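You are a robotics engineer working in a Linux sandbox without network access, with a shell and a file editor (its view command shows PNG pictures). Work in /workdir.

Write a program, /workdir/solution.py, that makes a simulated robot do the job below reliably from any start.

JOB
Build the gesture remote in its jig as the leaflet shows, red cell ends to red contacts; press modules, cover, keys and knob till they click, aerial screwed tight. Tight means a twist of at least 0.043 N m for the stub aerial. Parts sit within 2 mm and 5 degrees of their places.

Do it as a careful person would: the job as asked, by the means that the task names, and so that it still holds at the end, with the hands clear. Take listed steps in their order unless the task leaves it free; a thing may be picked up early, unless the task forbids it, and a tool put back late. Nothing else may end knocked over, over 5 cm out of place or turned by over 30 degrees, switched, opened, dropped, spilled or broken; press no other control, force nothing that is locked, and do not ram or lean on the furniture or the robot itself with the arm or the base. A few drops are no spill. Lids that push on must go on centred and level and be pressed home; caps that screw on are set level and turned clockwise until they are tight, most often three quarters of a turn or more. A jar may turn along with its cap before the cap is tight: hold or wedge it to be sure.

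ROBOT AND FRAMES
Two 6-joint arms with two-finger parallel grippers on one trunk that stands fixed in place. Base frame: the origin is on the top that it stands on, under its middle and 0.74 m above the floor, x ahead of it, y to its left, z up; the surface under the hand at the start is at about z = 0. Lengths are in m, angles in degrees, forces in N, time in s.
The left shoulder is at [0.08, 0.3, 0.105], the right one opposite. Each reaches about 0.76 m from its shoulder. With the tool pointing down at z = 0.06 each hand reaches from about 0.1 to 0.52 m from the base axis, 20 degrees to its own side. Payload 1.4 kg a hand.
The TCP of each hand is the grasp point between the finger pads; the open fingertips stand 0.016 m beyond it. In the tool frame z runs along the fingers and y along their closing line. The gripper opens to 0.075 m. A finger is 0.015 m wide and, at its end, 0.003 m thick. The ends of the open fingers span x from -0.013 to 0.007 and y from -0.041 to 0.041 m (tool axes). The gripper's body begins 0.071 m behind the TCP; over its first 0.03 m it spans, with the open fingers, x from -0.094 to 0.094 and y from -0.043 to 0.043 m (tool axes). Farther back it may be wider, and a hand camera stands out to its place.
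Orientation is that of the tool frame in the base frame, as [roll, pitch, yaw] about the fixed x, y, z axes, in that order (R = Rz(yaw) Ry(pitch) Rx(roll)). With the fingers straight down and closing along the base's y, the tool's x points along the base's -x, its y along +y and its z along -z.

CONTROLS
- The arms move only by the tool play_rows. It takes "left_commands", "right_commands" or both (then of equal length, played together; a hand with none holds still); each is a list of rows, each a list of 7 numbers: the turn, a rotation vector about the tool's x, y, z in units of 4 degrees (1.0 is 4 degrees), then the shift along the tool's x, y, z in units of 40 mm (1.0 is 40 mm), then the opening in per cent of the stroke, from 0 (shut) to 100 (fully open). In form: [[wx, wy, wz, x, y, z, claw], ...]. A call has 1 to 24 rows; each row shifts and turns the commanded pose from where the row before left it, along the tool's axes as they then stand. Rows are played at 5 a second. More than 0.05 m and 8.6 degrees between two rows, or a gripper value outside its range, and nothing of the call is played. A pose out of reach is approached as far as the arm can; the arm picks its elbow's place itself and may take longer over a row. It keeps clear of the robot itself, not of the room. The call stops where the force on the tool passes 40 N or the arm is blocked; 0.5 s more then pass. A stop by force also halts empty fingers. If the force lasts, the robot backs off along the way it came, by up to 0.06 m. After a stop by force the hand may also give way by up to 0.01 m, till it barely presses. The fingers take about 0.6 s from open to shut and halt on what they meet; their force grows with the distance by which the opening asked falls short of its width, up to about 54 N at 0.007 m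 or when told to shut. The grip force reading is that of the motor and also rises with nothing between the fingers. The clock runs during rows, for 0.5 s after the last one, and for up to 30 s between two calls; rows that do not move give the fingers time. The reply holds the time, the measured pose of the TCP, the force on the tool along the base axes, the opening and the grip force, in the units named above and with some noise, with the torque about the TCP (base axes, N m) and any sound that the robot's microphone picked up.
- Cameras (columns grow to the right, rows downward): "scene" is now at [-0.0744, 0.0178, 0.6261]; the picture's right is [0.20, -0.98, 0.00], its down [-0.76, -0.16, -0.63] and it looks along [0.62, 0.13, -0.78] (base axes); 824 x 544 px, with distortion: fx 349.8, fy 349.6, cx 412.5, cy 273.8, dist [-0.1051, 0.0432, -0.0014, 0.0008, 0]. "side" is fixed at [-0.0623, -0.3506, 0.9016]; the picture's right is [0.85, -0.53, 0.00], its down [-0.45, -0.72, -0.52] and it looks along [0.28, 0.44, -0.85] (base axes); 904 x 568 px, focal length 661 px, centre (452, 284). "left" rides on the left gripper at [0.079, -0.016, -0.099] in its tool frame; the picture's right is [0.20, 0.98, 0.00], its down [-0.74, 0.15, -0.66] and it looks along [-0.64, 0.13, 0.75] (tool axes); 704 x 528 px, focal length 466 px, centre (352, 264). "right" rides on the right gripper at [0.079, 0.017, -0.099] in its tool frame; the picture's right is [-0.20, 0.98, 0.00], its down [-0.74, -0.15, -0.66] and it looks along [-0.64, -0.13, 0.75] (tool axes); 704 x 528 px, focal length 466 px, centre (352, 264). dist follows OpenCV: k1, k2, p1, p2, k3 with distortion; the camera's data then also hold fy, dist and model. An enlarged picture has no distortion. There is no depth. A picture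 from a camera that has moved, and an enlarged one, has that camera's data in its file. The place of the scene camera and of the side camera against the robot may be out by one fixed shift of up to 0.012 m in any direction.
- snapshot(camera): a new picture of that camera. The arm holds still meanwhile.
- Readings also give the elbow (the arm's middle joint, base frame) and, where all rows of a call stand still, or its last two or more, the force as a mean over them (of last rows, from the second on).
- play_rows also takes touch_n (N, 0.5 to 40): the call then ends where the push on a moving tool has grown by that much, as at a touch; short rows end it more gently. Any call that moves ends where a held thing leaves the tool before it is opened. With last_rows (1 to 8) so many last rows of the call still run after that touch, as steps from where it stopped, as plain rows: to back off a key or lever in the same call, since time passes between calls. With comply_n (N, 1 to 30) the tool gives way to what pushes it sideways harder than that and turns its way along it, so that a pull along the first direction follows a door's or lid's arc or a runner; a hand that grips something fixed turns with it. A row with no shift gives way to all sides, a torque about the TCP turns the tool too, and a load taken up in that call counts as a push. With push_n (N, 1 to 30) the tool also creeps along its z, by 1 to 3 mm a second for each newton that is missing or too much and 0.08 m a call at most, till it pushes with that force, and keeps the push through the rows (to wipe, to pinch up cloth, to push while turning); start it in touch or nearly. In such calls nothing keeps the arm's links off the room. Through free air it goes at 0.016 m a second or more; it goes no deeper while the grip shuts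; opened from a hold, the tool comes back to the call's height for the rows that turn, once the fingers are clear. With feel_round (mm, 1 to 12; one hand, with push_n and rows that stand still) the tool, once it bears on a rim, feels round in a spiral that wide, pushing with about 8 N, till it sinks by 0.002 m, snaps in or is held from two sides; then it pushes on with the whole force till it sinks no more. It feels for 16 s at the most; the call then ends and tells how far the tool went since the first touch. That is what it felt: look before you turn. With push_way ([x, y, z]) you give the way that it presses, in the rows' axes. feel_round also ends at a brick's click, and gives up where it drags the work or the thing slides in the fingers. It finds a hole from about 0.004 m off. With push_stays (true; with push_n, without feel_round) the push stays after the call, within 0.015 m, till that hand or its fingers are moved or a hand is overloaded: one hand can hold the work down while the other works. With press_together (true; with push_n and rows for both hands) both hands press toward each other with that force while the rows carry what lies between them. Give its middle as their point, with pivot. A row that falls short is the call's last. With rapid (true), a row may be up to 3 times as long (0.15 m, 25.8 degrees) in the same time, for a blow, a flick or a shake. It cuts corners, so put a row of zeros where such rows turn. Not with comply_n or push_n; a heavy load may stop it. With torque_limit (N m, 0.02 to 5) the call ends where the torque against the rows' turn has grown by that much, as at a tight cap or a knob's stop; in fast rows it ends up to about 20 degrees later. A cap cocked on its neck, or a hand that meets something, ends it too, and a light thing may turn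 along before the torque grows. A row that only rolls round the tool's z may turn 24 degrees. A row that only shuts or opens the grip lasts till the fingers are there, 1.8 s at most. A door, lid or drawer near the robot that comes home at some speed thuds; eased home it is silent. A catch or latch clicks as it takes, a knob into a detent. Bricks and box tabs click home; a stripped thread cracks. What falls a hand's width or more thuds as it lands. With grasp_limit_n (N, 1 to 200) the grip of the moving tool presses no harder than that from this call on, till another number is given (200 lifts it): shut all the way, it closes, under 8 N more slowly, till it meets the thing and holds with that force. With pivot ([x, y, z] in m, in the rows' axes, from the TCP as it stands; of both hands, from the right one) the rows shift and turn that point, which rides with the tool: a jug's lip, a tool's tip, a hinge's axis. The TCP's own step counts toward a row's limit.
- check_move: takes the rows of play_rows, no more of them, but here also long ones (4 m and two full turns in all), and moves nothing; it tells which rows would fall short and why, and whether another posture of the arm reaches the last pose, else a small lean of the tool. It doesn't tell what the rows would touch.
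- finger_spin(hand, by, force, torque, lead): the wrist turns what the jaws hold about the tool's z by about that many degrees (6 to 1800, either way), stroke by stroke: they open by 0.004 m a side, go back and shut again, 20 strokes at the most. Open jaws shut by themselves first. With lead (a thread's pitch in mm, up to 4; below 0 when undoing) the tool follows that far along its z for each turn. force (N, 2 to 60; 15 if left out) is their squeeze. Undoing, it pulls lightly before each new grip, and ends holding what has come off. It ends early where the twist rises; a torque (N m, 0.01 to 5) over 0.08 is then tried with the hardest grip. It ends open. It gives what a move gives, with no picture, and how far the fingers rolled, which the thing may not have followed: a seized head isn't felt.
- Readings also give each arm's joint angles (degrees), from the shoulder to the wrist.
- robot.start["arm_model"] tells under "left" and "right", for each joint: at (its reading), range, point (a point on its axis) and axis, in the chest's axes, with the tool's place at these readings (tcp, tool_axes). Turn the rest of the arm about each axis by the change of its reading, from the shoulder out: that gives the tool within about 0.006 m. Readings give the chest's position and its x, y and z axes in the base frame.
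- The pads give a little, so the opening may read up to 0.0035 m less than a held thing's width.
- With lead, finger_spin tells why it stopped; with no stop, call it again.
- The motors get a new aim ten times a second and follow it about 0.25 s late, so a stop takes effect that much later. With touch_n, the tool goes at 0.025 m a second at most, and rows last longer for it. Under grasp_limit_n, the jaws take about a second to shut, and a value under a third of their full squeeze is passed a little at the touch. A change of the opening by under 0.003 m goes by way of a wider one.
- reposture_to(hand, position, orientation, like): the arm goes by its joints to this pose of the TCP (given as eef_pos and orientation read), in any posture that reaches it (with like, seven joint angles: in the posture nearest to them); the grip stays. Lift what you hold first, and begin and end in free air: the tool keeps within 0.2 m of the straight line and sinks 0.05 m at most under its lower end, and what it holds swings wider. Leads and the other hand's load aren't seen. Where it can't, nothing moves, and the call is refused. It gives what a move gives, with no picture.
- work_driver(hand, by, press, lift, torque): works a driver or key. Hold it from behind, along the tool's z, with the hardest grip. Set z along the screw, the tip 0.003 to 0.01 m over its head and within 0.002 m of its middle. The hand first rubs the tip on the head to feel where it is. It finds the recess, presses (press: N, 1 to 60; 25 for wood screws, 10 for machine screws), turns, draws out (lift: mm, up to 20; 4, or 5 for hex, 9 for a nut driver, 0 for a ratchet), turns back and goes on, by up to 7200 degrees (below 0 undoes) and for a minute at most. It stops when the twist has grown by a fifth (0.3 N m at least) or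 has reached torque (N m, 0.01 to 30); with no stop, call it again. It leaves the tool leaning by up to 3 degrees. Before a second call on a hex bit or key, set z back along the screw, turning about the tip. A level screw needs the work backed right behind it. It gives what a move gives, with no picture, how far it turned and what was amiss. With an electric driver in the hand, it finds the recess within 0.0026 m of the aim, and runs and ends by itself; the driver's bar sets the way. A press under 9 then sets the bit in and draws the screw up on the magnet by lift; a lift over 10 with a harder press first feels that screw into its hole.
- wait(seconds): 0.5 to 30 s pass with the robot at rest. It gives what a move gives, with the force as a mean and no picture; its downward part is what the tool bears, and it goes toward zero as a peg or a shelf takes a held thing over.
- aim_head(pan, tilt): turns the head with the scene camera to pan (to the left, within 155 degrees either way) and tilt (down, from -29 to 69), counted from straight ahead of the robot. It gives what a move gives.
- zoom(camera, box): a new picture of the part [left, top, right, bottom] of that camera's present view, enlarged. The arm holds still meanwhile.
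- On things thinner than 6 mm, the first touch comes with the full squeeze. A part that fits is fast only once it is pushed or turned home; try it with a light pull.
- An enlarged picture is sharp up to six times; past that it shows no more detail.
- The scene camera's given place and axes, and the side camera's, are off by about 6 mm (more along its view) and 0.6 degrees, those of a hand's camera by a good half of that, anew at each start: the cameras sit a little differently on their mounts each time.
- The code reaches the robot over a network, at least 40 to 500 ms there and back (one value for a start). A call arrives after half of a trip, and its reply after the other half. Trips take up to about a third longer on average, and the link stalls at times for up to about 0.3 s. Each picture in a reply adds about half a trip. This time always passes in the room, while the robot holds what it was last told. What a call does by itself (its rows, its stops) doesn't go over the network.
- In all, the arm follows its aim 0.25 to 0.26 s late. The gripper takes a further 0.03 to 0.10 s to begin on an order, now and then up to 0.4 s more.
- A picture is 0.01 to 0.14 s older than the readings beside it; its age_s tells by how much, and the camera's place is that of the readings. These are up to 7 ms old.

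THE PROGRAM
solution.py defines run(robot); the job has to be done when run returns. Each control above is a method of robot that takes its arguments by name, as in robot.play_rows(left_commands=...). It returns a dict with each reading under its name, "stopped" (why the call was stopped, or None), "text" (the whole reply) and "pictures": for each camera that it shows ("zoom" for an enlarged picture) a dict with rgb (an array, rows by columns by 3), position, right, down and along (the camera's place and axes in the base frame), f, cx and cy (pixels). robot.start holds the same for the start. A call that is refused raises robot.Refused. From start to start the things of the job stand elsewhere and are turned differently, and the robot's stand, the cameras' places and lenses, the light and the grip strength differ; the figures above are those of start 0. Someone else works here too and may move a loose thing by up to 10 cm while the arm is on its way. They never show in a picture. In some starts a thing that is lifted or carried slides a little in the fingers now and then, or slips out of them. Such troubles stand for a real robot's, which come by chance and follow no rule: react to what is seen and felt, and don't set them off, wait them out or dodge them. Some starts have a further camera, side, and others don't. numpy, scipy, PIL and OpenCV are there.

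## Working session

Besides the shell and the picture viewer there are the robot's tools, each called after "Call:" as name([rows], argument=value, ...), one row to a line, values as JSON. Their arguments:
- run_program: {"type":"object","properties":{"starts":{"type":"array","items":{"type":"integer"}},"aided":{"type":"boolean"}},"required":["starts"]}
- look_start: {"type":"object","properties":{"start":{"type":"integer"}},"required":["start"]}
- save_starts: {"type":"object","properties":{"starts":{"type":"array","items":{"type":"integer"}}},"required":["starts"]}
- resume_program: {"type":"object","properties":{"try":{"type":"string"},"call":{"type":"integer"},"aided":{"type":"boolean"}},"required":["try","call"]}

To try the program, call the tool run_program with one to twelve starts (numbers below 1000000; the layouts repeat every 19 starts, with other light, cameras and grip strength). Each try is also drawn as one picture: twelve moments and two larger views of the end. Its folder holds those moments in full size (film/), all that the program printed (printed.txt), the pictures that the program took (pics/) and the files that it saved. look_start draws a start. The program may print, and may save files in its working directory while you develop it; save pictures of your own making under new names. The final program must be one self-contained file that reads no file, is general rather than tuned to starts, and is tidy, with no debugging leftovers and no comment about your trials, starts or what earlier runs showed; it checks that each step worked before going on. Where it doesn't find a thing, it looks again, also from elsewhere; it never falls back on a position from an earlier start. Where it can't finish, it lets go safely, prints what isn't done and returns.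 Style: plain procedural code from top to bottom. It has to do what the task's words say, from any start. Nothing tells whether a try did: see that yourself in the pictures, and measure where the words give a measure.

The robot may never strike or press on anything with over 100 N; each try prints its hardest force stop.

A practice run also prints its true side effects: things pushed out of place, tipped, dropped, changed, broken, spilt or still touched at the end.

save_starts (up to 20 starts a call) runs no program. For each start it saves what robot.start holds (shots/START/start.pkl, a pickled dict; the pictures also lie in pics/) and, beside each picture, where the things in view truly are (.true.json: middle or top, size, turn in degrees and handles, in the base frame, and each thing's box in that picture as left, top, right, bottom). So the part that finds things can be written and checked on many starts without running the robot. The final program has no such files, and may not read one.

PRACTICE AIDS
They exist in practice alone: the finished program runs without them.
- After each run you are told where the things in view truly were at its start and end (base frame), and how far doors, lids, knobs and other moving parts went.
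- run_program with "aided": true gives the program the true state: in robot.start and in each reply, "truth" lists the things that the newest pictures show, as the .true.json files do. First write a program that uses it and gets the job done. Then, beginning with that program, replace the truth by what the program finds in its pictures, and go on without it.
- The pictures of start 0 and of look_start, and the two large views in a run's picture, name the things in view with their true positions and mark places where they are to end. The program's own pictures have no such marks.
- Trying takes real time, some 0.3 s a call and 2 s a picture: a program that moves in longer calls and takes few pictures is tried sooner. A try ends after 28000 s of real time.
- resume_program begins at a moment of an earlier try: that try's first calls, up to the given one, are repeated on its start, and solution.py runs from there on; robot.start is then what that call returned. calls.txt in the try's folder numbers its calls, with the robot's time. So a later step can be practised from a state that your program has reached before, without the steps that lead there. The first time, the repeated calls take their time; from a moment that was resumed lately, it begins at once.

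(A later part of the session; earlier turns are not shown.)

```bash
cd /workdir; cat src/40_room.py src/45_motion.py src/50_views.py
```

```text
# ---------------------------------------------------------------- what stands in the hands' way

def built_solids(job):
    """What can be seen of the remote as far as it is built, in its own frame."""
    done = [part for part in job['parts'] if part['done']]
    kinds = [part['kind'] for part in done]
    if 'cover' in kinds:
        solids, hidden = set_at(place_at(0, 0, BOARD_SEAT), STEMS), ('cell', 'board', 'module')
    else:
        solids, hidden = ([], ('cell',)) if 'board' in kinds else (TRAY_INSIDE, ())
    return TRAY + solids + [solid for part in done if part['kind'] not in hidden for solid in set_at(part['place'], part['solids'])]


def update_bench(job):
    job['bench shape'] = make_shape(built_solids(job) + MAT)


def loose_things(job, but=None):
    return [(part['shape'], part['T']) for part in job['parts']
            if part['T'] is not None and not part['done'] and part is not but]


def fixed_things(job):
    feet = [cone('black', *(arm['foot'][:2] + arm['errors'][6:8]) / MM, 0, 130, 90) for arm in job['arms']]
    posts = feet + [cone('black', 0, 0, 0, 40, 100), cone('black', 0, 0, 0, 600, 50)]
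    return [(job['bench shape'], job['bench']), (make_shape(PEGS + RAILS + LEAFLET + WALL), job['bench']), (make_shape(posts), np.eye(4))]


def within_mat(job, points):
    """How far points lie inside the mat's edge, in m."""
    right, away, _ = np.moveaxis(carry(inverse(job['bench']), points), -1, 0)
    return np.minimum(0.34 - np.abs(right), 0.16 - np.abs(away - 0.015))


def on_table(job, point):
    right, away, _ = carry(inverse(job['bench']), point) / MM
    return TABLE_ENDS[0] < right < TABLE_ENDS[1] and away < 200 and point[0] > 0.02


def height_map(things, centre, half, step):
    """The heights of the things' tops on a square grid."""
    corner, size = centre[:2] - half, int(2 * half / step) + 1
    heights, outlines = np.zeros((size, size), np.float32), []
    for shape, T in things:
        points = carry(T, shape['corners'])
        cells = np.round((points[:, :2] - corner) / step * 16).astype(np.int32)
        outlines += [(points[ring, 2].max(), cells[ring]) for ring in shape['rings']]
    for top, cells in sorted(outlines, key=lambda outline: outline[0]):
        cv2.fillConvexPoly(heights, cv2.convexHull(cells), float(top), shift=4)
    return {'corner': corner, 'step': step, 'heights': heights}


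def widened(chart, margin):
    size = 2 * int(round(margin / chart['step'])) + 1
    return {**chart, 'heights': cv2.dilate(chart['heights'], cv2.getStructuringElement(cv2.MORPH_ELLIPSE, (size, size)))}


def heights_at(chart, points):
    cells = np.clip(((points[..., :2] - chart['corner']) / chart['step'] + 0.5).astype(int), 0, len(chart['heights']) - 1)
    return chart['heights'][cells[..., 1], cells[..., 0]]


def hand_outline():
    """Points on the hand in its own frame, with how far each moves out with the held width and with the gap beside it."""
    points = []
    for z, least, thick in [(15.5, -4, 2), (12.5, -7, 2.8), (9, -10, 3.6), (4, -14.5, 4.5), (-2, -20, 5.4), (-10, -27, 6.5),
                            (-22, -37.5, 11), (-38, -52, 17.5), (-57, -85, 26)]:
        for side in (-1, 1):
            along = np.linspace(least, 7, int(np.ceil((7 - least) / (5 if z > -12 else 15))) + 1)
            points += [(x, side * thick, z, side, side) for x in along]
            points += [(x, side * 0.7, z, side, side * out) for x in (along if z > 15 else (least, 7)) for out in (0, 0.7)]
    points += [(x, y, -58, 0, 0) for x in (-85, -60, -30, 0) for y in (-42, -20, 0, 20, 42)]
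    points += [(x, y, z, 0, 0) for x, z in [(72, -90), (100, -100)] for y in (-32, -10, 10, 32)]
    points += [(x, y, -170, 0, 0) for x in (-80, -10) for y in (-40, 40)]
    return np.array(points) * [MM, MM, MM, 1, 1]


HAND = hand_outline()


def hand_points(T, width, gap):
    sideways = HAND[:, 3] * np.asarray(width)[..., None] / 2 + HAND[:, 4] * gap
    return carry(T, HAND[:, :3]) + sideways[..., None] * T[..., None, :3, 1]


def surroundings(job, centre, but):
    """Height maps round a place, each with the cost of a hand that is clear of it but not of the one before."""
    fixed = fixed_things(job)
    hard, both = [height_map(things, centre, 0.22, MM) for things in (fixed, fixed + loose_things(job, but))]
    return [(widened(both, 4 * MM), 0.0), (widened(both, 2 * MM), 0.6), (widened(both, MM), 1.5), (both, 4.0),
            (widened(hard, MM), 9.0), (hard, 12.0)]


def crowding(charts, T, widths, gap):
    """The cost of the hand's nearness to other things at each of the poses."""
    cost = np.full(len(T), np.inf)
    for first in range(0, len(T), 1500):
        which = np.arange(first, min(first + 1500, len(T)))
        points = hand_points(T[which], widths[which], gap)
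        for chart, price in charts:
            clear = (points[..., 2] > heights_at(chart, points) + 1.2 * MM).all(1)
            cost[which[clear]] = price
            which, points = which[~clear], points[~clear]
    return cost


def arm_balls(arm, q):
    """The centres of balls that cover an arm, from its foot to its hand."""
    shoulder, elbow, wrist, centre = np.moveaxis(arm_points(arm, q), -2, 0)
    links = [a + (b - a) * share for a, b in ((shoulder, elbow), (elbow, wrist)) for share in (0.25, 0.5, 0.75, 1.0)]
    hand = np.array([[-44, 0, -120], [-44, -30, -75], [-44, 30, -75], [-30, 0, -35], [80, 0, -100]]) * MM
    foot = np.broadcast_to(arm['foot'] + 0.04 * UP, shoulder.shape)
    return np.concatenate([np.stack([foot, shoulder] + links + [centre], -2), carry(forward(arm, q), hand)], -2)


BALL_RADII = np.array([48, 45, 40, 40, 50, 60, 45, 35, 35, 42, 50, 38, 42, 42, 30, 26]) * MM
POST_BALLS = np.array([[-0.15 * z, 0, z, 0.025 if z else 0.06] for z in np.arange(0, 0.6, 0.04)])


def body_gap(arm, q):
    """How far an arm keeps from its own foot, the head's post, the other arm and the wall."""
    balls = arm_balls(arm, q).astype(np.float32)
    others = np.linalg.norm(balls[..., 3:, None, :] - arm['keep off'][:, :3].astype(np.float32), axis=-1) - arm['keep off'][:, 3]
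    own = np.linalg.norm(balls[..., 11:, None, :] - balls[..., None, :5, :], axis=-1) - BALL_RADII[:5]
    return np.minimum.reduce([(others.min(-1) - BALL_RADII[3:]).min(-1), (own.min(-1) - BALL_RADII[11:]).min(-1) + 0.015,
                              (arm['wall'] - balls[..., 1] - BALL_RADII).min(-1)])


def rest_pose(arm, swing):
    return tool_pose(arm['foot'] + turn(UP, swing * arm['outward']) @ [0.33, 0, 0.2], swing * arm['outward'], 15)


def mark_out(job):
    """Choose how far aside each arm rests, and note what the other must then keep off."""
    for arm in job['arms']:
        arm['wall'], arm['keep off'] = carry(job['bench'], [TABLE_ENDS[0] * MM, 0, 0])[1] - 0.015, POST_BALLS
        swings = np.arange(-10, 101, 5)
        clear = np.array([body_gap(arm, joints_for(arm, rest_pose(arm, swing))) > 0.025 for swing in swings])
        arm['rest'] = swings[max(np.cumprod(clear).sum() - 1, 0)]
    for arm, other in zip(job['arms'], job['arms'][::-1]):
        arm['keep off'] = np.r_[POST_BALLS, np.c_[arm_balls(other, joints_for(other, rest_pose(other, other['rest']))), BALL_RADII]]


def strain(arm, T, rise=0.03):
    """The cost of tool poses to an arm that must also get that far above them."""
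    q = joints_to_reach(arm, np.stack([T, shifted(T, rise * UP)]))
    room, elbow = joint_room(q).min(0), np.nan_to_num(np.degrees(q[..., 2]).min(0))
    gap = np.full(room.shape, -1.0)
    gap[room > 1] = body_gap(arm, q[0][room > 1])
    cost = ((angle_between(T[..., :3, 2], -UP) / 28) ** 2 + 1.5 * np.clip(1 - room / 7, 0, None)
            + np.clip(45 - elbow, 0, None) / 12 + 5 * np.clip(1 - gap / 0.04, 0, None) ** 2)
    return np.where(gap > 0, cost, np.inf)


# ---------------------------------------------------------------- moving

def note_readings(job, reply):
    for arm in job['arms']:
        arm['read'], arm['opening'] = reading(reply, arm['side']), reply[arm['side'] + '_grip_width']
    return reply


def command_for(arm, T):
    """The pose to ask for, so that the tool truly gets to T."""
    q = joints_to_reach(arm, inverse(arm['fix']) @ T)
    if np.isnan(q).any():
        raise RuntimeError('a pose is out of reach')
    return forward(arm, q)


def rows_through(arm, commands, stride=0.04):
    rows = []
    for A, B in zip([arm['read']] + list(commands), commands):
        step, (mm, degrees) = difference(B, A), apart(B, A)
        count = int(max(mm * MM / stride, degrees / 8)) + 1
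        stations = [nudged(A, step * k / count) for k in range(count + 1)]
        for first, second in zip(stations, stations[1:]):
            D = inverse(first) @ second
            rows.append(np.r_[np.degrees(rotation_vector(D[:3, :3])) / 4, D[:3, 3] / 0.04])
    return rows


def play(job, arm, rows, still=0, **options):
    rows = [[float(x) for x in row] + [arm['claw']] for row in list(rows) + [np.zeros(6)] * still]
    arm['parked'] = None
    for first in range(0, len(rows), 24):
        reply = note_readings(job, job['robot'].play_rows(**{arm['side'] + '_commands': rows[first:first + 24]}, **options))
        log_reply(job, arm, reply, rows, options)  #DEV
        if reply['stopped']:
            break
    return reply


def glide(job, arm, T, still=1, stride=0.04, **options):
    return play(job, arm, rows_through(arm, [command_for(arm, T)], stride), still, **options)


def settle(job, arm, T, within=0.6, tries=3):
    """Correct the hand till it stands within so many mm of a pose."""
    for _ in range(tries):
        mm, degrees = apart(hand_pose(arm), T)
        if mm < within and degrees < 1.5 * within:
            break
        glide(job, arm, T, still=2)


def set_opening(arm, width):
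    arm['claw'] = float(np.clip(width / 0.075 * 100, 0, 100))


def lifted(arm, q, floor, pull):
    """Joint angles with the tool at least that high and drawn in, leaning it outward as far as the wrist needs."""
    T = forward(arm, q)
    across = turn(UP, np.degrees(q[:, 0])) @ ASIDE
    spots = T[:, :3, 3] + np.clip(floor - T[:, 2, 3], 0, None)[:, None] * UP - pull[:, None] * np.cross(across, UP)
    trials = joints_for(arm, pose(spots, turn(across, -np.arange(0, 62, 2.0)[:, None]) @ T[:, :3, :3]))
    fits = joint_room(trials) >= np.minimum(joint_room(q) - 0.01, 1.0)
    return np.where(fits.any(0)[:, None], trials[fits.argmax(0), np.arange(len(q))], q)


def load_points(arm):
    """Points on the hand and what it holds, in the tool frame."""
    points = hand_points(np.eye(4), max(arm['opening'], arm['claw'] * 0.00075 * (arm['held'] is None)), 0.0)[::3]
    if arm['held'] is None:
        return points
    shape = arm['held']['shape']
    grid = np.stack(np.meshgrid(*[np.linspace(a, b, int((b - a) / 0.025) + 2) for a, b in zip(shape['low'], shape['high'])]), -1)
    return np.vstack([points, carry(arm['in hand'], grid.reshape(-1, 3))])


def route(job, arm, goal):
    """Joint angles on a way up, across and down to the goal's, clear of everything."""
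    start = joints_for(arm, arm['read'])
    ends = forward(arm, np.array([start, goal]))
    mm, degrees = apart(*ends)
    far = mm > 60 or degrees > 30
    chart = widened(height_map(fixed_things(job) + loose_things(job, arm['held']), np.array([0.2, 0.0]), 0.8, 0.005), 0.012)
    share = np.linspace(0, 1, int(max(mm / 25, np.degrees(np.abs(goal - start)).max() / 5)) + 2)
    between, points, best = start + share[:, None] * (goal - start), load_points(arm), (np.inf, None)
    for floor in np.arange(ends[:, 2, 3].min(), 0.27, 0.015):
        for pull in (0, 0.04, -0.04, 0.08):
            if 10 * (floor + abs(pull)) < best[0]:
                way = lifted(arm, between, floor, pull * np.clip(3 * np.sin(np.pi * share), 0, 1))
                swept = carry(true_pose(arm, way), points)
                sunk = np.maximum(heights_at(chart, swept) + 0.012, 0.072 * far) - swept[..., 2]
                risk = np.clip(np.maximum(sunk.max(1), 0.015 - body_gap(arm, way)), 0, 0.02).sum()
                cost = 10 * (floor + abs(pull)) + 100 * risk
                best = min(best, (cost, way), key=lambda pair: pair[0])
    rise = [lifted(arm, np.array([q] * 4), np.linspace(z, forward(arm, top)[2, 3], 5)[:4], np.zeros(4))
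            for q, z, top in [(start, ends[0, 2, 3], best[1][0]), (goal, ends[1, 2, 3], best[1][-1])]]
    return np.vstack([rise[0], best[1], rise[1][::-1]])


def thinned(commands):
    """The poses without those that a single row can pass by."""
    kept = [commands[0]]
    for here, then in zip(commands[1:], commands[2:]):
        mm, degrees = apart(then, kept[-1])
        legs = np.diff([kept[-1][:3, 3], here[:3, 3], then[:3, 3]], axis=0)
        if mm > 39 or degrees > 7.9 or np.linalg.norm(np.cross(*legs)) > 0.004 * max(mm * MM, 0.002):
            kept.append(here)
    return kept[1:] + [commands[-1]]


def travel(job, arm, T):
    """Take the hand to a pose by a safe way, with the other arm parked."""
    if apart(hand_pose(arm), T)[0] > 60:
        arm['fix'] = np.eye(4)
    goal = joints_for(arm, command_for(arm, T))
    for _ in range(3):
        reply = play(job, arm, rows_through(arm, thinned(forward(arm, route(job, arm, goal)))), 1)
        mm, degrees = apart(hand_pose(arm), T)
        if mm < 20 and degrees < 6:
            return settle(job, arm, T, 2.5)
        log(job, 'travel fell short', mm, degrees, reply['stopped'])  #DEV
    raise RuntimeError('the %s hand did not get through' % arm['side'])


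def park(job, arm, short_by=0):
    """Put an arm aside, out of the other's way and the scene camera's."""
    swing = max(arm['rest'] - short_by, -25)
    if arm['parked'] != swing:
        travel(job, arm, rest_pose(arm, swing))
        arm['parked'] = swing


def take_turn(job, arm):
    """Clear the bench for this arm."""
    for other in job['arms']:
        if other is not arm:
            park(job, other)


# ---------------------------------------------------------------- cameras, and where they truly are

MAT_TINT = np.log([COLOURS['mat'][0] / COLOURS['mat'][1], 1, COLOURS['mat'][2] / COLOURS['mat'][1]])
GROUND = make_shape(TABLE)


def arm_of(job, camera):
    return next((arm for arm in job['arms'] if arm['side'] == camera), None)


def camera_now(job, camera):
    arm, eye = arm_of(job, camera), job['eyes'][camera]
    return hand_pose(arm) @ arm['mount'] @ arm['camera'] if arm else camera_pose(eye['picture']) @ eye['fix']


def zoom_box(job, camera, point, span):
    """The part of a camera's view that shows about that many metres round a point."""
    picture = job['eyes'][camera]['picture']
    x, y, z = carry(inverse(camera_now(job, camera)), point)
    flat, size = np.array([x, y]) / z, np.array(picture['rgb'].shape[1::-1])
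    if picture.get('dist') is not None:
        flat = flat * (1 + picture['dist'][0] * (flat @ flat) + picture['dist'][1] * (flat @ flat) ** 2)
    half = size / 2 * np.clip(span / z * picture['f'] / size[1], 1 / 6, 1)
    centre = np.clip(flat * picture['f'] + [picture['cx'], picture['cy']], half, size - half)
    return [int(round(v)) for v in np.r_[centre - half, centre + half]]


def take_view(job, camera, point=None, span=None):
    """A new view from a camera: the whole of it, or enlarged round a point."""
    arm, eye = arm_of(job, camera), job['eyes'][camera]
    if point is None:
        picture = eye['picture'] = job['robot'].snapshot(camera=camera)['pictures'][camera]
    else:
        picture = job['robot'].zoom(camera=camera, box=zoom_box(job, camera, point, span))['pictures']['zoom']
    view = {**make_view(picture, (1, 1, 1) if eye['gain'] is None else eye['gain']), 'camera': camera}
    if arm:
        arm['read'] = view['T'] @ inverse(arm['camera'])
        aim_view(job, view)
    else:
        view['T'] = view['T'] @ eye['fix']
    return view


def aim_view(job, view):
    """Put a hand's view where that hand is now known to be, with the hand and its load in front."""
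    arm = arm_of(job, view['camera'])
    view['T'], view['in front'] = camera_now(job, arm['side']), [(make_shape(finger_solids(arm['opening']) + PALM), hand_pose(arm))]


def bench_things(job):
    return [(job['bench shape'], job['bench']), (GROUND, job['bench'])]


def picture_grid(view, count=30):
    return np.stack(np.meshgrid(*[np.linspace(3, size - 4, count) for size in view['size']]), -1).reshape(-1, 2)


def gain_from_mat(colours):
    """The gains that give the mat its known tint, from colours that are mostly the mat's."""
    bright = colours[colours.sum(1) >= np.median(colours.sum(1))] + 1.0
    return np.exp(MAT_TINT - np.median(np.log(bright / bright[:, 1:2]), 0)).astype(np.float32)


def balance_colours(job, view):
    """Learn a camera's colour cast from the mat."""
    grid = picture_grid(view, 50)
    expected = look_along(view, bench_things(job) + loose_things(job) + view['in front'], grid)[4]
    colours = sample(cv2.blur(view['raw'], (5, 5)).astype(np.float32), grid[expected == PALETTE.index('mat')])
    greenness = np.log((colours[:, 1] + 1) / (colours[:, 0] + 1))
    if len(colours) > 50:
        view['gain'] = job['eyes'][view['camera']]['gain'] = gain_from_mat(colours[np.abs(greenness - np.median(greenness)) < 0.12])


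def find_bench(job):
    """Find the mat and the jig on it; they fix the frame in which everything else is measured."""
    view = take_view(job, 'scene')
    step = 4 * MM
    x, y = np.meshgrid(np.arange(0.0, 0.72, step), np.arange(-0.8, 0.8, step))
    pixels = project(view, np.stack([x, y, 0 * x + MAT_TOP], -1))
    plan = sample(smooth_image(view, 1.0), pixels) + 1
    usable = in_picture(view, pixels) & (plan.sum(2) > 0.5 * np.median(plan.sum(2)))
    greenness = np.log(plan[..., 1] / plan[..., 0])
    mat_level = np.percentile(greenness[usable], 92)
    is_mat = usable & (np.abs(greenness - mat_level) < 0.12)
    view['gain'] = job['eyes']['scene']['gain'] = gain_from_mat(plan[is_mat])
    evidence = np.where(is_mat, 1.0, np.where(usable & (greenness < mat_level), -1.0, 0.0)).astype(np.float32)
    u, v = np.meshgrid(np.arange(-55, 56) * step, np.arange(-100, 101) * step)
    best = (-np.inf, None)
    for facing in range(-105, -74, 3):
        right, away, _ = np.moveaxis(np.stack([u, v, 0 * u], -1) @ turn(UP, facing) / MM, -1, 0)
        pattern = np.where((np.abs(right) < 340) & (np.abs(away - 15) < 160), 1.0, -1.0)
        pattern[(np.abs(right) < 92) & (np.abs(away) < 60)] = -3.0
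        _, score, _, (column, row) = cv2.minMaxLoc(cv2.matchTemplate(evidence, pattern.astype(np.float32), cv2.TM_CCORR))
        best = max(best, (score, pose([x[0, column + 55], y[row + 100, 0], MAT_TOP], turn(UP, facing))), key=lambda pair: pair[0])
    shape, T = job['bench shape'], best[1]
    T = fit_edges([view], shape, T, [(GROUND, T)], weights=spread(12, 1.2), reaches=(8, 5, 3), count=900)[0]
    close = take_view(job, 'scene', T[:3, 3], 0.2)
    T = coarse_align(close, shape, T, [(GROUND, T)], 25)
    T, share, _ = fit_edges([view, close], shape, T, [(GROUND, T)], weights=spread(12, 1.2), reaches=(6, 4, 3, 2), count=900)
    log(job, 'bench', share, T[:3, 3] / MM, heading(T[:3, 0]))  #DEV
    if share < 0.25:
        return False
    job['bench'] = pose(at_height(view, project(view, T[:3, 3]), MAT_TOP), turn(UP, heading(T[:3, 0])))
    job['eyes']['scene']['fix'] = inverse(view['T'] @ inverse(job['eyes']['scene']['fix'])) @ job['bench'] @ inverse(T) @ view['T']
    return True


def held_things(arm):
    return [] if arm['held'] is None else [(arm['held']['shape'], hand_pose(arm) @ arm['in hand'])]


def locate_hand(job, arm, view, mm=2.0, degrees=0.5, learn=False):
    """Correct where a hand is taken to be, by the bench in its view. Gives the share of the bench's edges that were met."""
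    shape, bench, hand = job['bench shape'], job['bench'], hand_pose(arm)
    others = [(GROUND, bench)] + loose_things(job, arm['held']) + held_things(arm)
    prior = weights_from(spread(mm, degrees), hand[:3, 3] - bench[:3, 3])
    scale = view['f'] / job['eyes'][arm['side']]['picture']['f']
    reaches = [int(r * scale ** 0.7) for r in ((14, 8, 4, 3) if mm > 1 else (6, 3, 2))]
    fits = [fit_edges([view], shape, bench, others, bench, prior, reaches, 700)]
    for further in (0, -0.01, 0.01) if mm > 3 else ():
        for T, reach, twists in ((bench, 70, (-5, -2.5, 0, 2.5, 5)), (max(fits, key=lambda fit: fit[1])[0], 28, (-1.5, 0, 1.5))):
            T = coarse_align(view, shape, shifted(T, further * view['T'][:3, 2]), others, reach, twists)
            fits.append(fit_edges([view], shape, T, others, bench, prior, reaches, 500))
    T, share, weights = max(fits, key=lambda fit: fit[1])
    log(job, 'locate', arm['side'], share, difference(bench @ inverse(T) @ hand, hand) * DEV_UNITS)  #DEV
    if share > 0.2:
        arm['fix'] = bench @ inverse(T) @ arm['fix']
        aim_view(job, view)
        if learn:
            seen = weights_from(weights - 0.99 * prior, bench[:3, 3] - hand[:3, 3])
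            arm['sightings'].append((joints_for(arm, arm['read']), view['T'], loosened(seen, spread(0.5, 0.15))))
    return share


def locate_fingers(job, arm, view):
    """Learn how the camera sits on the hand, from the fingers in its view."""
    hand, fingers = hand_pose(arm), make_shape(finger_solids(arm['opening']))
    local = {**view, 'T': arm['camera'], 'in front': []}
    known = inverse(arm['mount'])
    if 'mount weights' not in arm:
        arm['mount weights'] = weights_from(spread(3, 0.3), arm['camera'][:3, 3])
        T = coarse_align(local, fingers, known, [], 20)
    else:
        T = known
    T, share, weights = fit_edges([local], fingers, T, [], known, arm['mount weights'], (8, 4, 3))
    log(job, 'fingers', arm['side'], share, difference(T, np.eye(4)) * DEV_UNITS)  #DEV
    if share > 0.12:
        arm['mount'], arm['mount weights'] = inverse(T), loosened(weights, spread(0.7, 0.3))
        aim_view(job, view)


def viewpoint(job, arm, target, swivel=0, pitch=0, lean=0):
    """A pose from which the hand's camera sees a point, as near as can be to the one wished for."""
    wish = np.array([swivel, pitch, lean, 0.08])
    trials = np.stack(np.meshgrid(swivel + np.arange(-60, 61, 20), np.arange(-20, 61, 10), [0, lean],
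                                  np.arange(0.08, 0.36, 0.02)), -1).reshape(-1, 4)
    T = tool_pose(target, heading(target - arm['foot']) + trials[:, 0], trials[:, 1], trials[:, 2])
    T = shifted(T, -trials[:, 3:] * (T[:, :3, :3] @ unit(np.array([-0.45, 0, 1]))) - 0.045 * T[:, :3, 0])
    chart = widened(height_map(fixed_things(job) + loose_things(job, arm['held']), target, 0.5, 0.005), 0.02)
    swept = carry(T, load_points(arm))
    clear = (swept[..., 2] > np.maximum(heights_at(chart, swept) + 0.015, 0.085)).all(1)
    q = joints_to_reach(arm, T)
    clear &= (joint_room(q) > 4) & (body_gap(arm, q) > 0.02)
    cost = np.where(clear, np.sum(((trials - wish) / [30, 15, 15, 0.05]) ** 2, 1), np.inf)
    if not np.isfinite(cost.min()):
        raise RuntimeError('no place to look from')
    return T[cost.argmin()]


def calibrate_arm(job, arm):
    """Look at the tray from several sides, and at the mat's near corner, to learn the arm's errors."""
    take_turn(job, arm)
    tray, corner = carry(job['bench'], np.array([[0, 0, 10], [-340 * arm['outward'], -145, 0]]) * MM)
    for count, (target, *wish) in enumerate([(tray, 0, 5, 0), (tray, 70, 0, 0), (tray, 20, 30, 18), (tray, -20, 0, -18),
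                                             (tray, -70, 0, 0)]):
        set_opening(arm, (0.075, 0.02)[count % 2])
        travel(job, arm, viewpoint(job, arm, target, *wish))
        view = take_view(job, arm['side'])
        if not arm['sightings']:
            balance_colours(job, view)
        locate_fingers(job, arm, view)
        locate_hand(job, arm, view, *((6, 1.5) if arm['sightings'] else (12, 4)), learn=True)
        log_view(job, 'calibrate', view, bench_things(job)[:1] + view['in front'])  #DEV
        if arm['sightings']:
            calibrate(arm)
        arm['fix'] = np.eye(4)
    log(job, 'errors', arm['errors'] / ERROR_SIZES)  #DEV
    if len(arm['sightings']) < 2:
        raise RuntimeError('the %s hand could not see the tray' % arm['side'])
```

```bash
cd /workdir; cat src/55_find.py src/60_plan.py
```

```text
# ---------------------------------------------------------------- finding the parts

def set_exposure(job, view):
    """Scale a view's brightness so that mat and table look as they should."""
    grid = picture_grid(view, 24)
    expected = look_along(view, bench_things(job) + loose_things(job) + view['in front'], grid)[4]
    scales = np.geomspace(0.2, 2.5, 60, dtype=np.float32)
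    seen = sample(smooth_image(view, 1.5), grid)
    fits = np.log(TINT_ODDS[expected, tint_index(seen * scales[:, None, None])] + 1e-5).sum(1)
    view['gain'] = view['gain'] * scales[(gaussian_filter(fits, 2) - 10 * np.log(scales) ** 2).argmax()]


def outline_mask(view, things, grow):
    mask = np.zeros(view['size'][::-1], np.uint8)
    for shape, T in things:
        points = carry(T, shape['corners'])
        pixels, ahead = project(view, points), carry(inverse(view['T']), points)[:, 2] > 0.02
        for ring in shape['rings']:
            if ahead[ring].all():
                cv2.fillConvexPoly(mask, cv2.convexHull(np.clip(pixels[ring], -2e4, 2e4).astype(np.int32)), 1)
    return cv2.dilate(mask, np.ones((2 * int(grow) + 1,) * 2, np.uint8)) > 0


def robot_mask(job, view):
    """Where a view may show the robot."""
    if view['in front']:
        return outline_mask(view, view['in front'] + held_things(arm_of(job, view['camera'])), 3)
    solids, hands = [cone('any', 0, 0, 0, 45, 115), box('any', -40, 0, 0, 200, 100, 50)], []
    for arm in job['arms']:
        foot = arm['foot'][:2] + arm['errors'][6:8]
        solids += [box('any', *foot / MM - [6, 0], 0, 5, 92, 210), cone('any', *foot / MM, 0, 140, 90)]
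        balls = arm_balls(arm, joints_for(arm, arm['read'])) / MM
        solids += [cone('any', x, y, z - 0.7 * r, z + 0.7 * r, 2.2 * r, sides=8) for (x, y, z), r in zip(balls, BALL_RADII / MM)]
        hands.append((make_shape(finger_solids(arm['opening']) + PALM), hand_pose(arm)))
    return outline_mask(view, hands + [(make_shape(solids), np.eye(4))], 2)


def unexplained_patches(job, view):
    """Patches in a view that have a loose part's colour and are no known thing; small black ones come last."""
    shares = colour_shares(smooth_image(view))
    scale = view['f'] / max(view['T'][2, 3], 0.1)
    known, robot = outline_mask(view, loose_things(job), 3 * MM * scale + 1), robot_mask(job, view)
    built, patches = built_solids(job), []
    for colour in {part['colour'] for part in job['parts'] if not part['done']}:
        same = [solid for solid in built if LOOKS_LIKE.get(solid[0], solid[0]) in (colour, 'any')
                or (solid[0], colour) == ('board', 'green')]
        mask = (shares[colour] + shares['green'] * (colour == 'board') > 0.5) & ~known
        if same:
            mask &= ~outline_mask(view, [(make_shape(same), job['bench'])], 2.5 * MM * scale + 1)
        core = np.ones((max(2, int((6 if colour in ('white', 'black') else 1.5) * MM * scale + 0.5)),) * 2, np.uint8)
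        _, labels, stats, middles = cv2.connectedComponentsWithStats(cv2.morphologyEx(mask.astype(np.uint8), cv2.MORPH_OPEN, core))
        on_robot = np.bincount(labels[robot], minlength=len(stats)) / stats[:, 4].clip(1)
        largest = max(part['shape']['radius'] for part in job['parts'] if part['colour'] == colour and not part['done'])
        for (_, _, wide, high, area), middle, share in zip(stats[1:], middles[1:], on_robot[1:]):
            point = at_height(view, middle, MAT_TOP)
            metres = carry(inverse(view['T']), point)[2] / view['f']
            if (on_table(job, point) and metres > 0 and 25 * MM ** 2 < area * metres ** 2 < 6 * largest ** 2
                    and (share < 0.25 or colour not in ('white', 'black'))):
                patches.append({'colour': colour, 'pixel': middle, 'point': point, 'size': max(wide, high) * metres,
                                'area': area * metres ** 2})
    return sorted(patches, key=lambda patch: (patch['colour'] in ('black', 'white') and patch['area'] < 0.002, -patch['area']))


def evidence_maps(view, part, pixels, cell):
    """For each of a part's colours: how much the pixels speak for it and against the ground."""
    own = {LOOKS_LIKE.get(name, name) for name in part['shape']['colours']}
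    shares = colour_shares(sample(smooth_image(view, max(0.5, 0.3 * cell)), pixels), own)
    ground = shares['mat'] + shares['wood']
    shares['board'] = shares['green'] = shares['board'] + shares['green']
    usable = in_picture(view, pixels, 1) & (sample(outline_mask(view, view['in front'], 2).astype(np.float32), pixels) < 0.5)
    maps = {name: 0.5 - 0.8 * ground if name == 'any' else 1.4 * shares[name] - 0.4 - 0.4 * ground for name in own}
    return {name: (value * usable).astype(np.float32) for name, value in maps.items()}


def painted(view, part, T, pixels, nearer_than=np.inf):
    """Which of the pixels a part at T would show in each of its colours; sides count less, as they mirror the ground."""
    shape = part['shape']
    distance, face = cast_rays(shape, T, view['T'][:3, 3], rays(view, pixels.reshape(-1, 2)))
    names = np.array([LOOKS_LIKE.get(name, name) for name in shape['colours']])[shape['owner'][face]]
    weight = (distance < nearer_than) * np.where((names == 'white') & (shape['planes'][face, :3] @ T[2, :3] < 0.4), 0.2, 1.0)
    return {name: ((names == name) * weight).reshape(pixels.shape[:2]).astype(np.float32) for name in set(names)}


def pixel_window(middle, cell, half):
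    steps = np.arange(-half, half + 1) * cell
    return np.stack(np.meshgrid(steps, steps), -1) + middle


def resting_pose(view, part, R, pixel, level):
    """A part turned by R, with its middle at the pixel and its lowest point at the level."""
    shape = part['shape']
    rise = -((shape['corners'] - shape['middle']) @ R[2]).min()
    return pose(at_height(view, pixel, level + rise), R) @ pose(-shape['middle'])


def lowest(part, T):
    return carry(T, part['shape']['corners'])[:, 2].min()


def agreement(job, view, part, T):
    """How much of the view a part at T explains, in square mm, and what share of its own outline that is."""
    middle = carry(T, part['shape']['middle'])
    metres = np.linalg.norm(middle - view['T'][:3, 3]) / view['f']
    cell = 1.2 * part['shape']['radius'] / metres / 24
    pixels = pixel_window(project(view, middle), cell, 24)
    behind = look_along(view, bench_things(job)[:1], pixels.reshape(-1, 2))[0] + 3 * MM
    maps, masks = evidence_maps(view, part, pixels, cell), painted(view, part, T, pixels, behind)
    total = sum((maps[name] * mask).sum() for name, mask in masks.items())
    shown = sum(((maps[name] != 0) * mask).sum() for name, mask in masks.items())
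    return total * (cell * metres / MM) ** 2, total / max(shown, 0.4 * sum(mask.sum() for mask in masks.values()), 1)


def bore_forward(view, part, T):
    """Turn a cap's pose end for end if the end that faces the camera says so."""
    height = part['shape']['high'][2]
    facing = T[:3, 2] @ unit(view['T'][:3, 3] - T[:3, 3])
    ring = carry(turns_about(UP, 16), np.array([[1.0, 0, 0], [2.0, 0, 0], [4.8, 0, 0], [5.8, 0, 0]]) * MM)
    light = sample(smooth_image(view), project(view, carry(T, ring + UP * height * (facing > 0)))).sum(-1)
    hollow = np.median(light[:, :2]) < 0.85 * np.median(light[:, 2:])
    if abs(facing) > 0.25 and hollow != (facing < 0):
        return T @ pose(UP * height, turn(ASIDE, 180))
    return T


def propped(job, part, T):
    """Whether a part at T lies in one of its own ways, or leans on something."""
    if tipping(part, T[2, :3])[0] < 6:
        return True
    corners = carry(T, part['shape']['corners'])
    points = np.vstack([np.linspace(corners[a], corners[b], 8) for a, b in part['shape']['edges']])
    chart = height_map(fixed_things(job) + loose_things(job, part), T[:3, 3], part['shape']['radius'] + 0.02, MM)
    heights = heights_at(widened(chart, 2 * MM), points)
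    return np.any((heights > points[:, 2] - 2.5 * MM) & (heights > points[:, 2].min() + 3 * MM))


def refine(job, view, part, T, tilt, twists=(0,)):
    """Fit a loose part's edges, letting it tilt by about that many degrees. Gives the pose and how good it is."""
    shape, big = part['shape'], part['shape']['radius'] > 0.05
    others = bench_things(job) + loose_things(job, part)
    size = view['f'] / np.linalg.norm(T[:3, 3] - view['T'][:3, 3]) * MM
    rise = 10 if big else 2.5 if view['in front'] else 0.5 + tilt / 4
    weights = weights_from(spread([20, 20, rise], [tilt, tilt, 12]), T[:3, :3] @ shape['middle'])
    aligned = coarse_align(view, shape, T, others, int((12 if big else 4) * size) + 1, twists)
    reaches = [int(np.clip(r * size, 2, 24)) for r in ((6, 3, 1.5, 1) if big else (2.4, 1.3, 0.7))]
    T, share, _ = fit_edges([view], shape, aligned, others, T, weights, reaches, 250)
    area, fill = agreement(job, view, part, T)
    return {'part': part, 'T': T, 'share': share, 'fill': fill, 'score': area * (0.3 + share) * (1 if propped(job, part, T) else 0.7)}


def likely_poses(job, view, part, pixel, reach):
    """The poses, lying any way within some metres of a pixel, in which a part best covers its colours; and how they may tilt."""
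    shape, ground = part['shape'], at_height(view, pixel, MAT_TOP)
    cell = 1.25 * shape['radius'] * view['f'] / np.linalg.norm(ground - view['T'][:3, 3]) / 16
    slack = int(np.ceil(reach / (1.25 * shape['radius'] / 16)))
    maps = evidence_maps(view, part, pixel_window(pixel, cell, 16 + slack), cell)
    window, trials, chosen = pixel_window(pixel, cell, 16), [], []
    level = MAT_TOP * (within_mat(job, ground) > -0.005)
    for index, up in enumerate(part['lies']):
        same = np.sum(carry(part['turns'], up[None])[:, 0] @ up > 0.999)
        for facing in np.arange(0, 360 / same, 15):
            R = turn(UP, facing) @ turn_between(up, UP)
            masks = painted(view, part, resting_pose(view, part, R, pixel, level), window)
            scores = sum(cv2.matchTemplate(maps[name], mask, cv2.TM_CCORR) for name, mask in masks.items())
            _, score, _, at = cv2.minMaxLoc(scores)
            trials.append((score * (1.15 if index == 0 else 1), index, R, pixel + (np.array(at) - slack) * cell))
    trials.sort(key=lambda trial: -trial[0])
    for score, index, R, middle in trials:
        alike = [other for other in chosen if other[0] == index]
        if score > max(0.75 * trials[0][0], 0) and len(chosen) < 6 and len(alike) < 2 and all(
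                apart(pose(R=R) @ part['turns'], pose(R=other[1]))[1].min() > 35 for other in alike):
            chosen.append((index, R, middle))
    poses = []
    for index, R, middle in chosen:
        built = view['T'][2, 3] + rays(view, middle)[2] * min(look_along(view, bench_things(job), middle[None])[0][0], 2)
        for level in (0, MAT_TOP, built):
            T = resting_pose(view, part, R, middle, level)
            inside = within_mat(job, carry(T, shape['middle']))
            if (inside < 0.008 if level == 0 else inside > -0.002 if level == MAT_TOP else level > MAT_TOP + 2 * MM):
                poses.append((T, 1 if index == 0 else 2.5 if index < len(part['rests']) else 9))
    return poses


def search(job, view, part, pixel, reach):
    """The likeliest pose of a part near a pixel, with how good it is; or None."""
    twists = (0, -5, 5) if part['shape']['radius'] > 0.02 else (0,)
    known = [] if part['T'] is None or np.linalg.norm(project(view, carry(part['T'], part['shape']['middle'])) - pixel) > 1 else [part['T']]
    found = ([refine(job, view, part, T, tilt, twists) for T, tilt in likely_poses(job, view, part, pixel, reach)]
             + [refine(job, view, part, T, 1.5, twists) for T in known])
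    log(job, '  search', part['name'], [(round(f['score']), round(float(f['share']), 2), round(float(f['fill']), 2), round(float(angle_between(f['T'][:3, 2], UP)))) for f in found])  #DEV
    best = max(found, key=lambda one: one['score'], default=None)
    if best is None or best['fill'] < 0.3:
        return None
    freed = refine(job, view, part, best['T'], 8)
    best = freed if freed['score'] > 1.07 * best['score'] else best
    if part['kind'] in ('key', 'knob'):
        best['T'] = bore_forward(view, part, best['T'])
    return best if best['share'] > 0.28 else None


def well_in_view(view, part, T):
    pixels = project(view, carry(T, part['shape']['corners']))
    return in_picture(view, pixels, 3).mean() > (0.6 if part['shape']['radius'] > 0.05 else 0.97)


def is_missing(job, part):
    return part['T'] is None and not part['done'] and all(arm['held'] is not part for arm in job['arms'])


def covered(view, things, pixel):
    return outline_mask(view, things, 4)[tuple(np.round(pixel[::-1]).astype(int))]


def forget_absent(job, view):
    """Forget the places of loose parts where the view shows bare ground."""
    robot, shares = robot_mask(job, view), colour_shares(smooth_image(view))
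    for part in job['parts']:
        if part['T'] is not None and not part['done'] and well_in_view(view, part, part['T']):
            outline = outline_mask(view, [(part['shape'], part['T'])], 0)
            rows, columns = np.nonzero(outline & ~robot)
            if len(rows) > 0.8 * outline.sum() > 0:
                some = np.c_[columns, rows][::len(rows) // 200 + 1]
                open_to_view = look_along(view, [(part['shape'], part['T'])] + bench_things(job)[:1], some)[1] != 1
                if open_to_view.mean() > 0.7 and (shares['mat'] + shares['wood'])[rows, columns].mean() > 0.88:
                    log(job, 'gone', part['name'])  #DEV
                    part['T'] = None


def explain_view(job, view):
    """Give the unexplained patches in a view to the missing parts that suit them best."""
    taken = []
    for patch in unexplained_patches(job, view)[:10]:
        kinds = {part['name']: part for part in job['parts'][::-1] if is_missing(job, part) and part['colour'] == patch['colour']
                 and 0.03 < patch['area'] / part['shape']['radius'] ** 2 < 6}
        if not covered(view, taken, patch['pixel']):
            found = [search(job, view, part, patch['pixel'], 0.9 * part['shape']['radius']) for part in kinds.values()]
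            best = max([one for one in found if one], key=lambda one: one['score'], default=None)
            if best:
                part = best['part']
                taken.append((part['shape'], best['T']))
                if well_in_view(view, part, best['T']) and best['share'] * best['fill'] > 0.2:
                    part['T'] = best['T']
                    log(job, 'found', part['name'], carry(best['T'], part['shape']['middle']) / MM, angle_between(best['T'][:3, 2], UP), best['share'], best['fill'])  #DEV


def scan(job, camera):
    """Look over all that a camera sees, with a closer look at each patch that may be a missing part."""
    view = take_view(job, camera)
    if job['eyes'][camera]['gain'] is None:
        balance_colours(job, view)
    set_exposure(job, view)
    forget_absent(job, view)
    log_view(job, 'scan ' + camera, view, loose_things(job))  #DEV
    looked = []
    for patch in unexplained_patches(job, view):
        if (any(is_missing(job, part) and part['colour'] == patch['colour'] for part in job['parts']) and len(looked) < 25
                and not covered(view, loose_things(job), patch['pixel'])
                and all(np.linalg.norm(patch['point'] - point) > 0.02 for point in looked)):
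            looked.append(patch['point'])
            close = take_view(job, camera, patch['point'], max(0.1, 1.5 * patch['size']))
            set_exposure(job, close)
            explain_view(job, close)
            log_view(job, 'close ' + patch['colour'], close, loose_things(job))  #DEV


def aim_head(job, pan):
    note_readings(job, job['robot'].aim_head(pan=float(pan), tilt=55))


def survey(job, wanted):
    """Look for parts with the head, with the arms put in one place and another. False if some stay missing."""
    def missing():
        return any(is_missing(job, part) for part in wanted)

    ahead = heading(job['bench'][:3, 3]) / 2
    for short_by in (0, 50, 100):
        for arm in job['arms'] if missing() else []:
            park(job, arm, short_by)
        for pan in (ahead, ahead + 30, ahead - 30):
            if missing():
                aim_head(job, pan)
                scan(job, 'scene')
    return not missing()


# ---------------------------------------------------------------- choosing grips

PICK_GAP, RELEASE_GAP = 2.5 * MM, 1.5 * MM


def goal_of(job, part):
    return job['bench'] @ part['place']


def levelled(part, T):
    """The same pose of a round part, turned about its axis so that its y lies level."""
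    if len(part['turns']) < 12:
        return T
    axis = unit(rotation_vector(part['turns'][1, :3, :3]))
    trials = T @ pose(R=turn(axis, np.arange(360.0)))
    return trials[trials[:, 2, 2 if part['kind'] == 'cell' else 0].argmax()] if abs(T[2, :3] @ axis) < 0.9 else T


def grip_costs(job, part, T, fitting):
    """For each arm and each grip: the least cost of taking it with the part at T, and the pose of the part that it goes with."""
    charts = surroundings(job, carry(T, part['shape']['middle']), part)
    alike = T @ part['turns']
    tools = alike[:, None] @ part['grips']
    usable = ((angle_between(tools[..., :3, 2], -UP) < (32 if fitting else 52)) & (np.abs(tools[..., 2, 1]) < 0.55)
              & (part['fitting'] | (not fitting)))
    costs = np.full((2,) + usable.shape, np.inf)
    costs[:, usable] = [strain(arm, tools[usable]) + 6 * tools[usable][:, 2, 1] ** 2 for arm in job['arms']]
    usable = np.isfinite(costs).any(0)
    costs[:, usable] += crowding(charts, tools[usable], np.broadcast_to(part['widths'], usable.shape)[usable],
                                 RELEASE_GAP if fitting else PICK_GAP)
    if not fitting:
        for arm, cost in zip(job['arms'], costs):
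            mm, degrees = apart(tools[usable], hand_pose(arm))
            cost[usable] += np.minimum(degrees / 60, 0.5) + 0.3 * (mm > 120)
    return costs.min(1), alike[costs.argmin(1)]


def free_spots(job, part, arms):
    """Places on the mat or the table with room to put a part down, handy for the arms; and the headings that fit there."""
    shape, centre = part['shape'], np.array([0.3, 0.0])
    chart = widened(height_map(fixed_things(job) + loose_things(job, part), centre, 0.55, 0.004), 0.008)
    spots = np.stack(np.meshgrid(np.arange(0.12, 0.5, 0.015), np.arange(-0.4, 0.41, 0.015), [0.0]), -1).reshape(-1, 3)
    inside = within_mat(job, spots) / MM
    spots[:, 2] = np.where(inside > 0, MAT_TOP, 0.0)
    reach = sum(((np.linalg.norm(spots - arm['foot'], axis=1) - 0.3) / 0.08) ** 2 for arm in arms) + 1.0 * (inside < 0)
    spots, reach = spots[np.abs(inside) > 28], reach[np.abs(inside) > 28]
    found = []
    for margin in (0.03, 0.018, 0.008):
        if shape['radius'] < 0.05:
            half = np.array([1, 1]) * (shape['radius'] + margin)
        else:
            half = shape['high'][:2] + margin / 3
        footprint = np.stack(np.meshgrid(*[np.linspace(-h, h, int(h / 0.006) + 2) for h in half], [0.0]), -1).reshape(-1, 3)
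        footprint = footprint[np.linalg.norm(footprint, axis=1) <= (half[0] if shape['radius'] < 0.05 else 1)]
        footprints = carry(turns_about(UP, 24 if shape['radius'] >= 0.05 else 1), footprint)
        for index in np.argsort(reach)[:500]:
            if all(np.linalg.norm(spots[index] - other[0]) > 0.035 for other in found):
                fits = (heights_at(chart, footprints + spots[index]) < spots[index, 2] + 0.5 * MM).all(1)
                if fits.any():
                    found.append((spots[index], np.resize(fits, 24), (0.03 - margin) * 60))
                    if len(found) % 3 == 0:
                        break
    return found


def tipping(part, up):
    """For the upward directions in a part's frame: how far it would topple, and how far from upright it would then lie."""
    rests = carry(part['turns'], part['rests'])
    if len(part['turns']) > 12:
        axis = unit(rotation_vector(part['turns'][1, :3, :3]))
        off = np.abs(angle_between(up, axis)[..., None] - angle_between(part['rests'], axis))
    else:
        off = angle_between(up[..., None, None, :], rests).min(-2)
    return off.min(-1), angle_between(part['rests'], UP)[off.argmin(-1)]


def put_downs(part, picks):
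    """The best ways to set a part down level with the fingers, as near upright as can be: cost, grip, pitch, height, tilt."""
    grip, pitch = [a.ravel() for a in np.meshgrid(np.flatnonzero(np.isfinite(picks)), np.arange(-50, 51, 5.0))]
    tools = tool_pose(np.zeros(3), 0, pitch)
    parts = tools @ inverse(part['grips'][grip])
    topple, tilt = tipping(part, parts[:, 2, :3])
    keep = topple <= {'key': 26, 'knob': 31, 'module': 16, 'cell': 26}.get(part['kind'], 2)
    grip, pitch, tools, parts, topple, tilt = [a[keep] for a in (grip, pitch, tools, parts, topple, tilt)]
    resting = -carry(parts, part['shape']['corners'])[..., 2].min(1)
    height = np.maximum(resting, 1.5 * MM - carry(tools, HAND[:, :3])[..., 2].min(1))
    cost = (picks[grip] + part['costs'][grip] + (topple / 14) ** 2 + (height - resting) / MM + (pitch / 35) ** 2
            + np.where(tilt > 1, 6 + tilt / 12, 0))
    cost[height - resting > (3.5 if part['kind'] != 'aerial' else 0.5) * MM] = np.inf
    chosen, kinds = [], set()
    for i in np.argsort(cost):
        kind = (pitch[i] // 10, tilt[i], tuple(np.round(part['grips'][grip[i], :3, 1])))
        if np.isfinite(cost[i]) and kind not in kinds and len(chosen) < 10:
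            kinds.add(kind)
            chosen.append((cost[i] - (pitch[i] / 35) ** 2, grip[i], pitch[i], height[i], tilt[i]))
    return chosen


def onward_cost(job, part, T, places):
    """The cost of fitting a part from each of the upright poses, leaving aside what lies near it."""
    best = np.full(len(T), np.inf)
    for arm, costs in zip(job['arms'], places + part['costs']):
        grips = [g for g in np.argsort(costs)[:12] if np.isfinite(costs[g])]
        if grips:
            tools = (T[:, None] @ part['turns'][::max(1, len(part['turns']) // 4)])[:, :, None] @ part['grips'][grips]
            best = np.minimum(best, (strain(arm, tools) + costs[grips]).min((1, 2)))
    return best


def plan_part(job, part):
    """Choose arm and grip to take a part with, and where it goes then: home, or down again for a better grip."""
    if 'fittings' not in part:
        part['fittings'] = grip_costs(job, part, goal_of(job, part), True)
    (places, goals), (picks, poses) = part['fittings'], grip_costs(job, part, levelled(part, part['T']), False)
    costs = picks + 1.5 * places + part['costs']
    a, g = np.unravel_index(costs.argmin(), costs.shape)
    best = {'cost': costs[a, g], 'arm': job['arms'][a], 'grip': g, 'from': poses[a, g], 'to': goals[a, g], 'home': True}
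    fitter = job['arms'][places.min(1).argmin()]
    for a, arm in enumerate(job['arms']):
        if best['cost'] < picks[a].min() + 1.5 * places.min() + 3:
            continue
        ways = put_downs(part, picks[a])
        for spot, fits, squeeze in free_spots(job, part, [arm, fitter]) if ways else []:
            charts = surroundings(job, spot, part)
            for cost, g, pitch, height, tilt in ways:
                tools = tool_pose(spot + height * UP, np.arange(0, 360, 15.0), pitch)
                tools[:, :2, 3] += spot[:2] - carry(tools @ inverse(part['grips'][g]), part['shape']['middle'][None])[:, 0, :2]
                laid = tools @ inverse(part['grips'][g])
                costs = cost + 3 + squeeze + strain(arm, tools) + crowding(charts, tools, np.full(24, part['widths'][g]), PICK_GAP)
                costs[~fits[np.round(heading(laid[:, :3, 0]) / 15).astype(int) % 24]] = np.inf
                if costs.min() > best['cost']:
                    continue
                if tilt < 1:
                    righted = pose(laid[:, :3, 3], np.array([turn_between(T[:3, 2], UP) @ T[:3, :3] for T in laid]))
                    costs += onward_cost(job, part, righted, 1.5 * places)
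                else:
                    costs += 1.5 * places.min() + 3 * (tools[:, :3, 0] @ unit(spot - arm['foot'])) ** 2
                if costs.min() < best['cost']:
                    best = {'cost': costs.min(), 'arm': arm, 'grip': g, 'from': poses[a, g], 'to': laid[costs.argmin()],
                            'home': False}
    if not np.isfinite(best['cost']):
        raise RuntimeError('no way to grip the %s' % part['name'])
    return best
```

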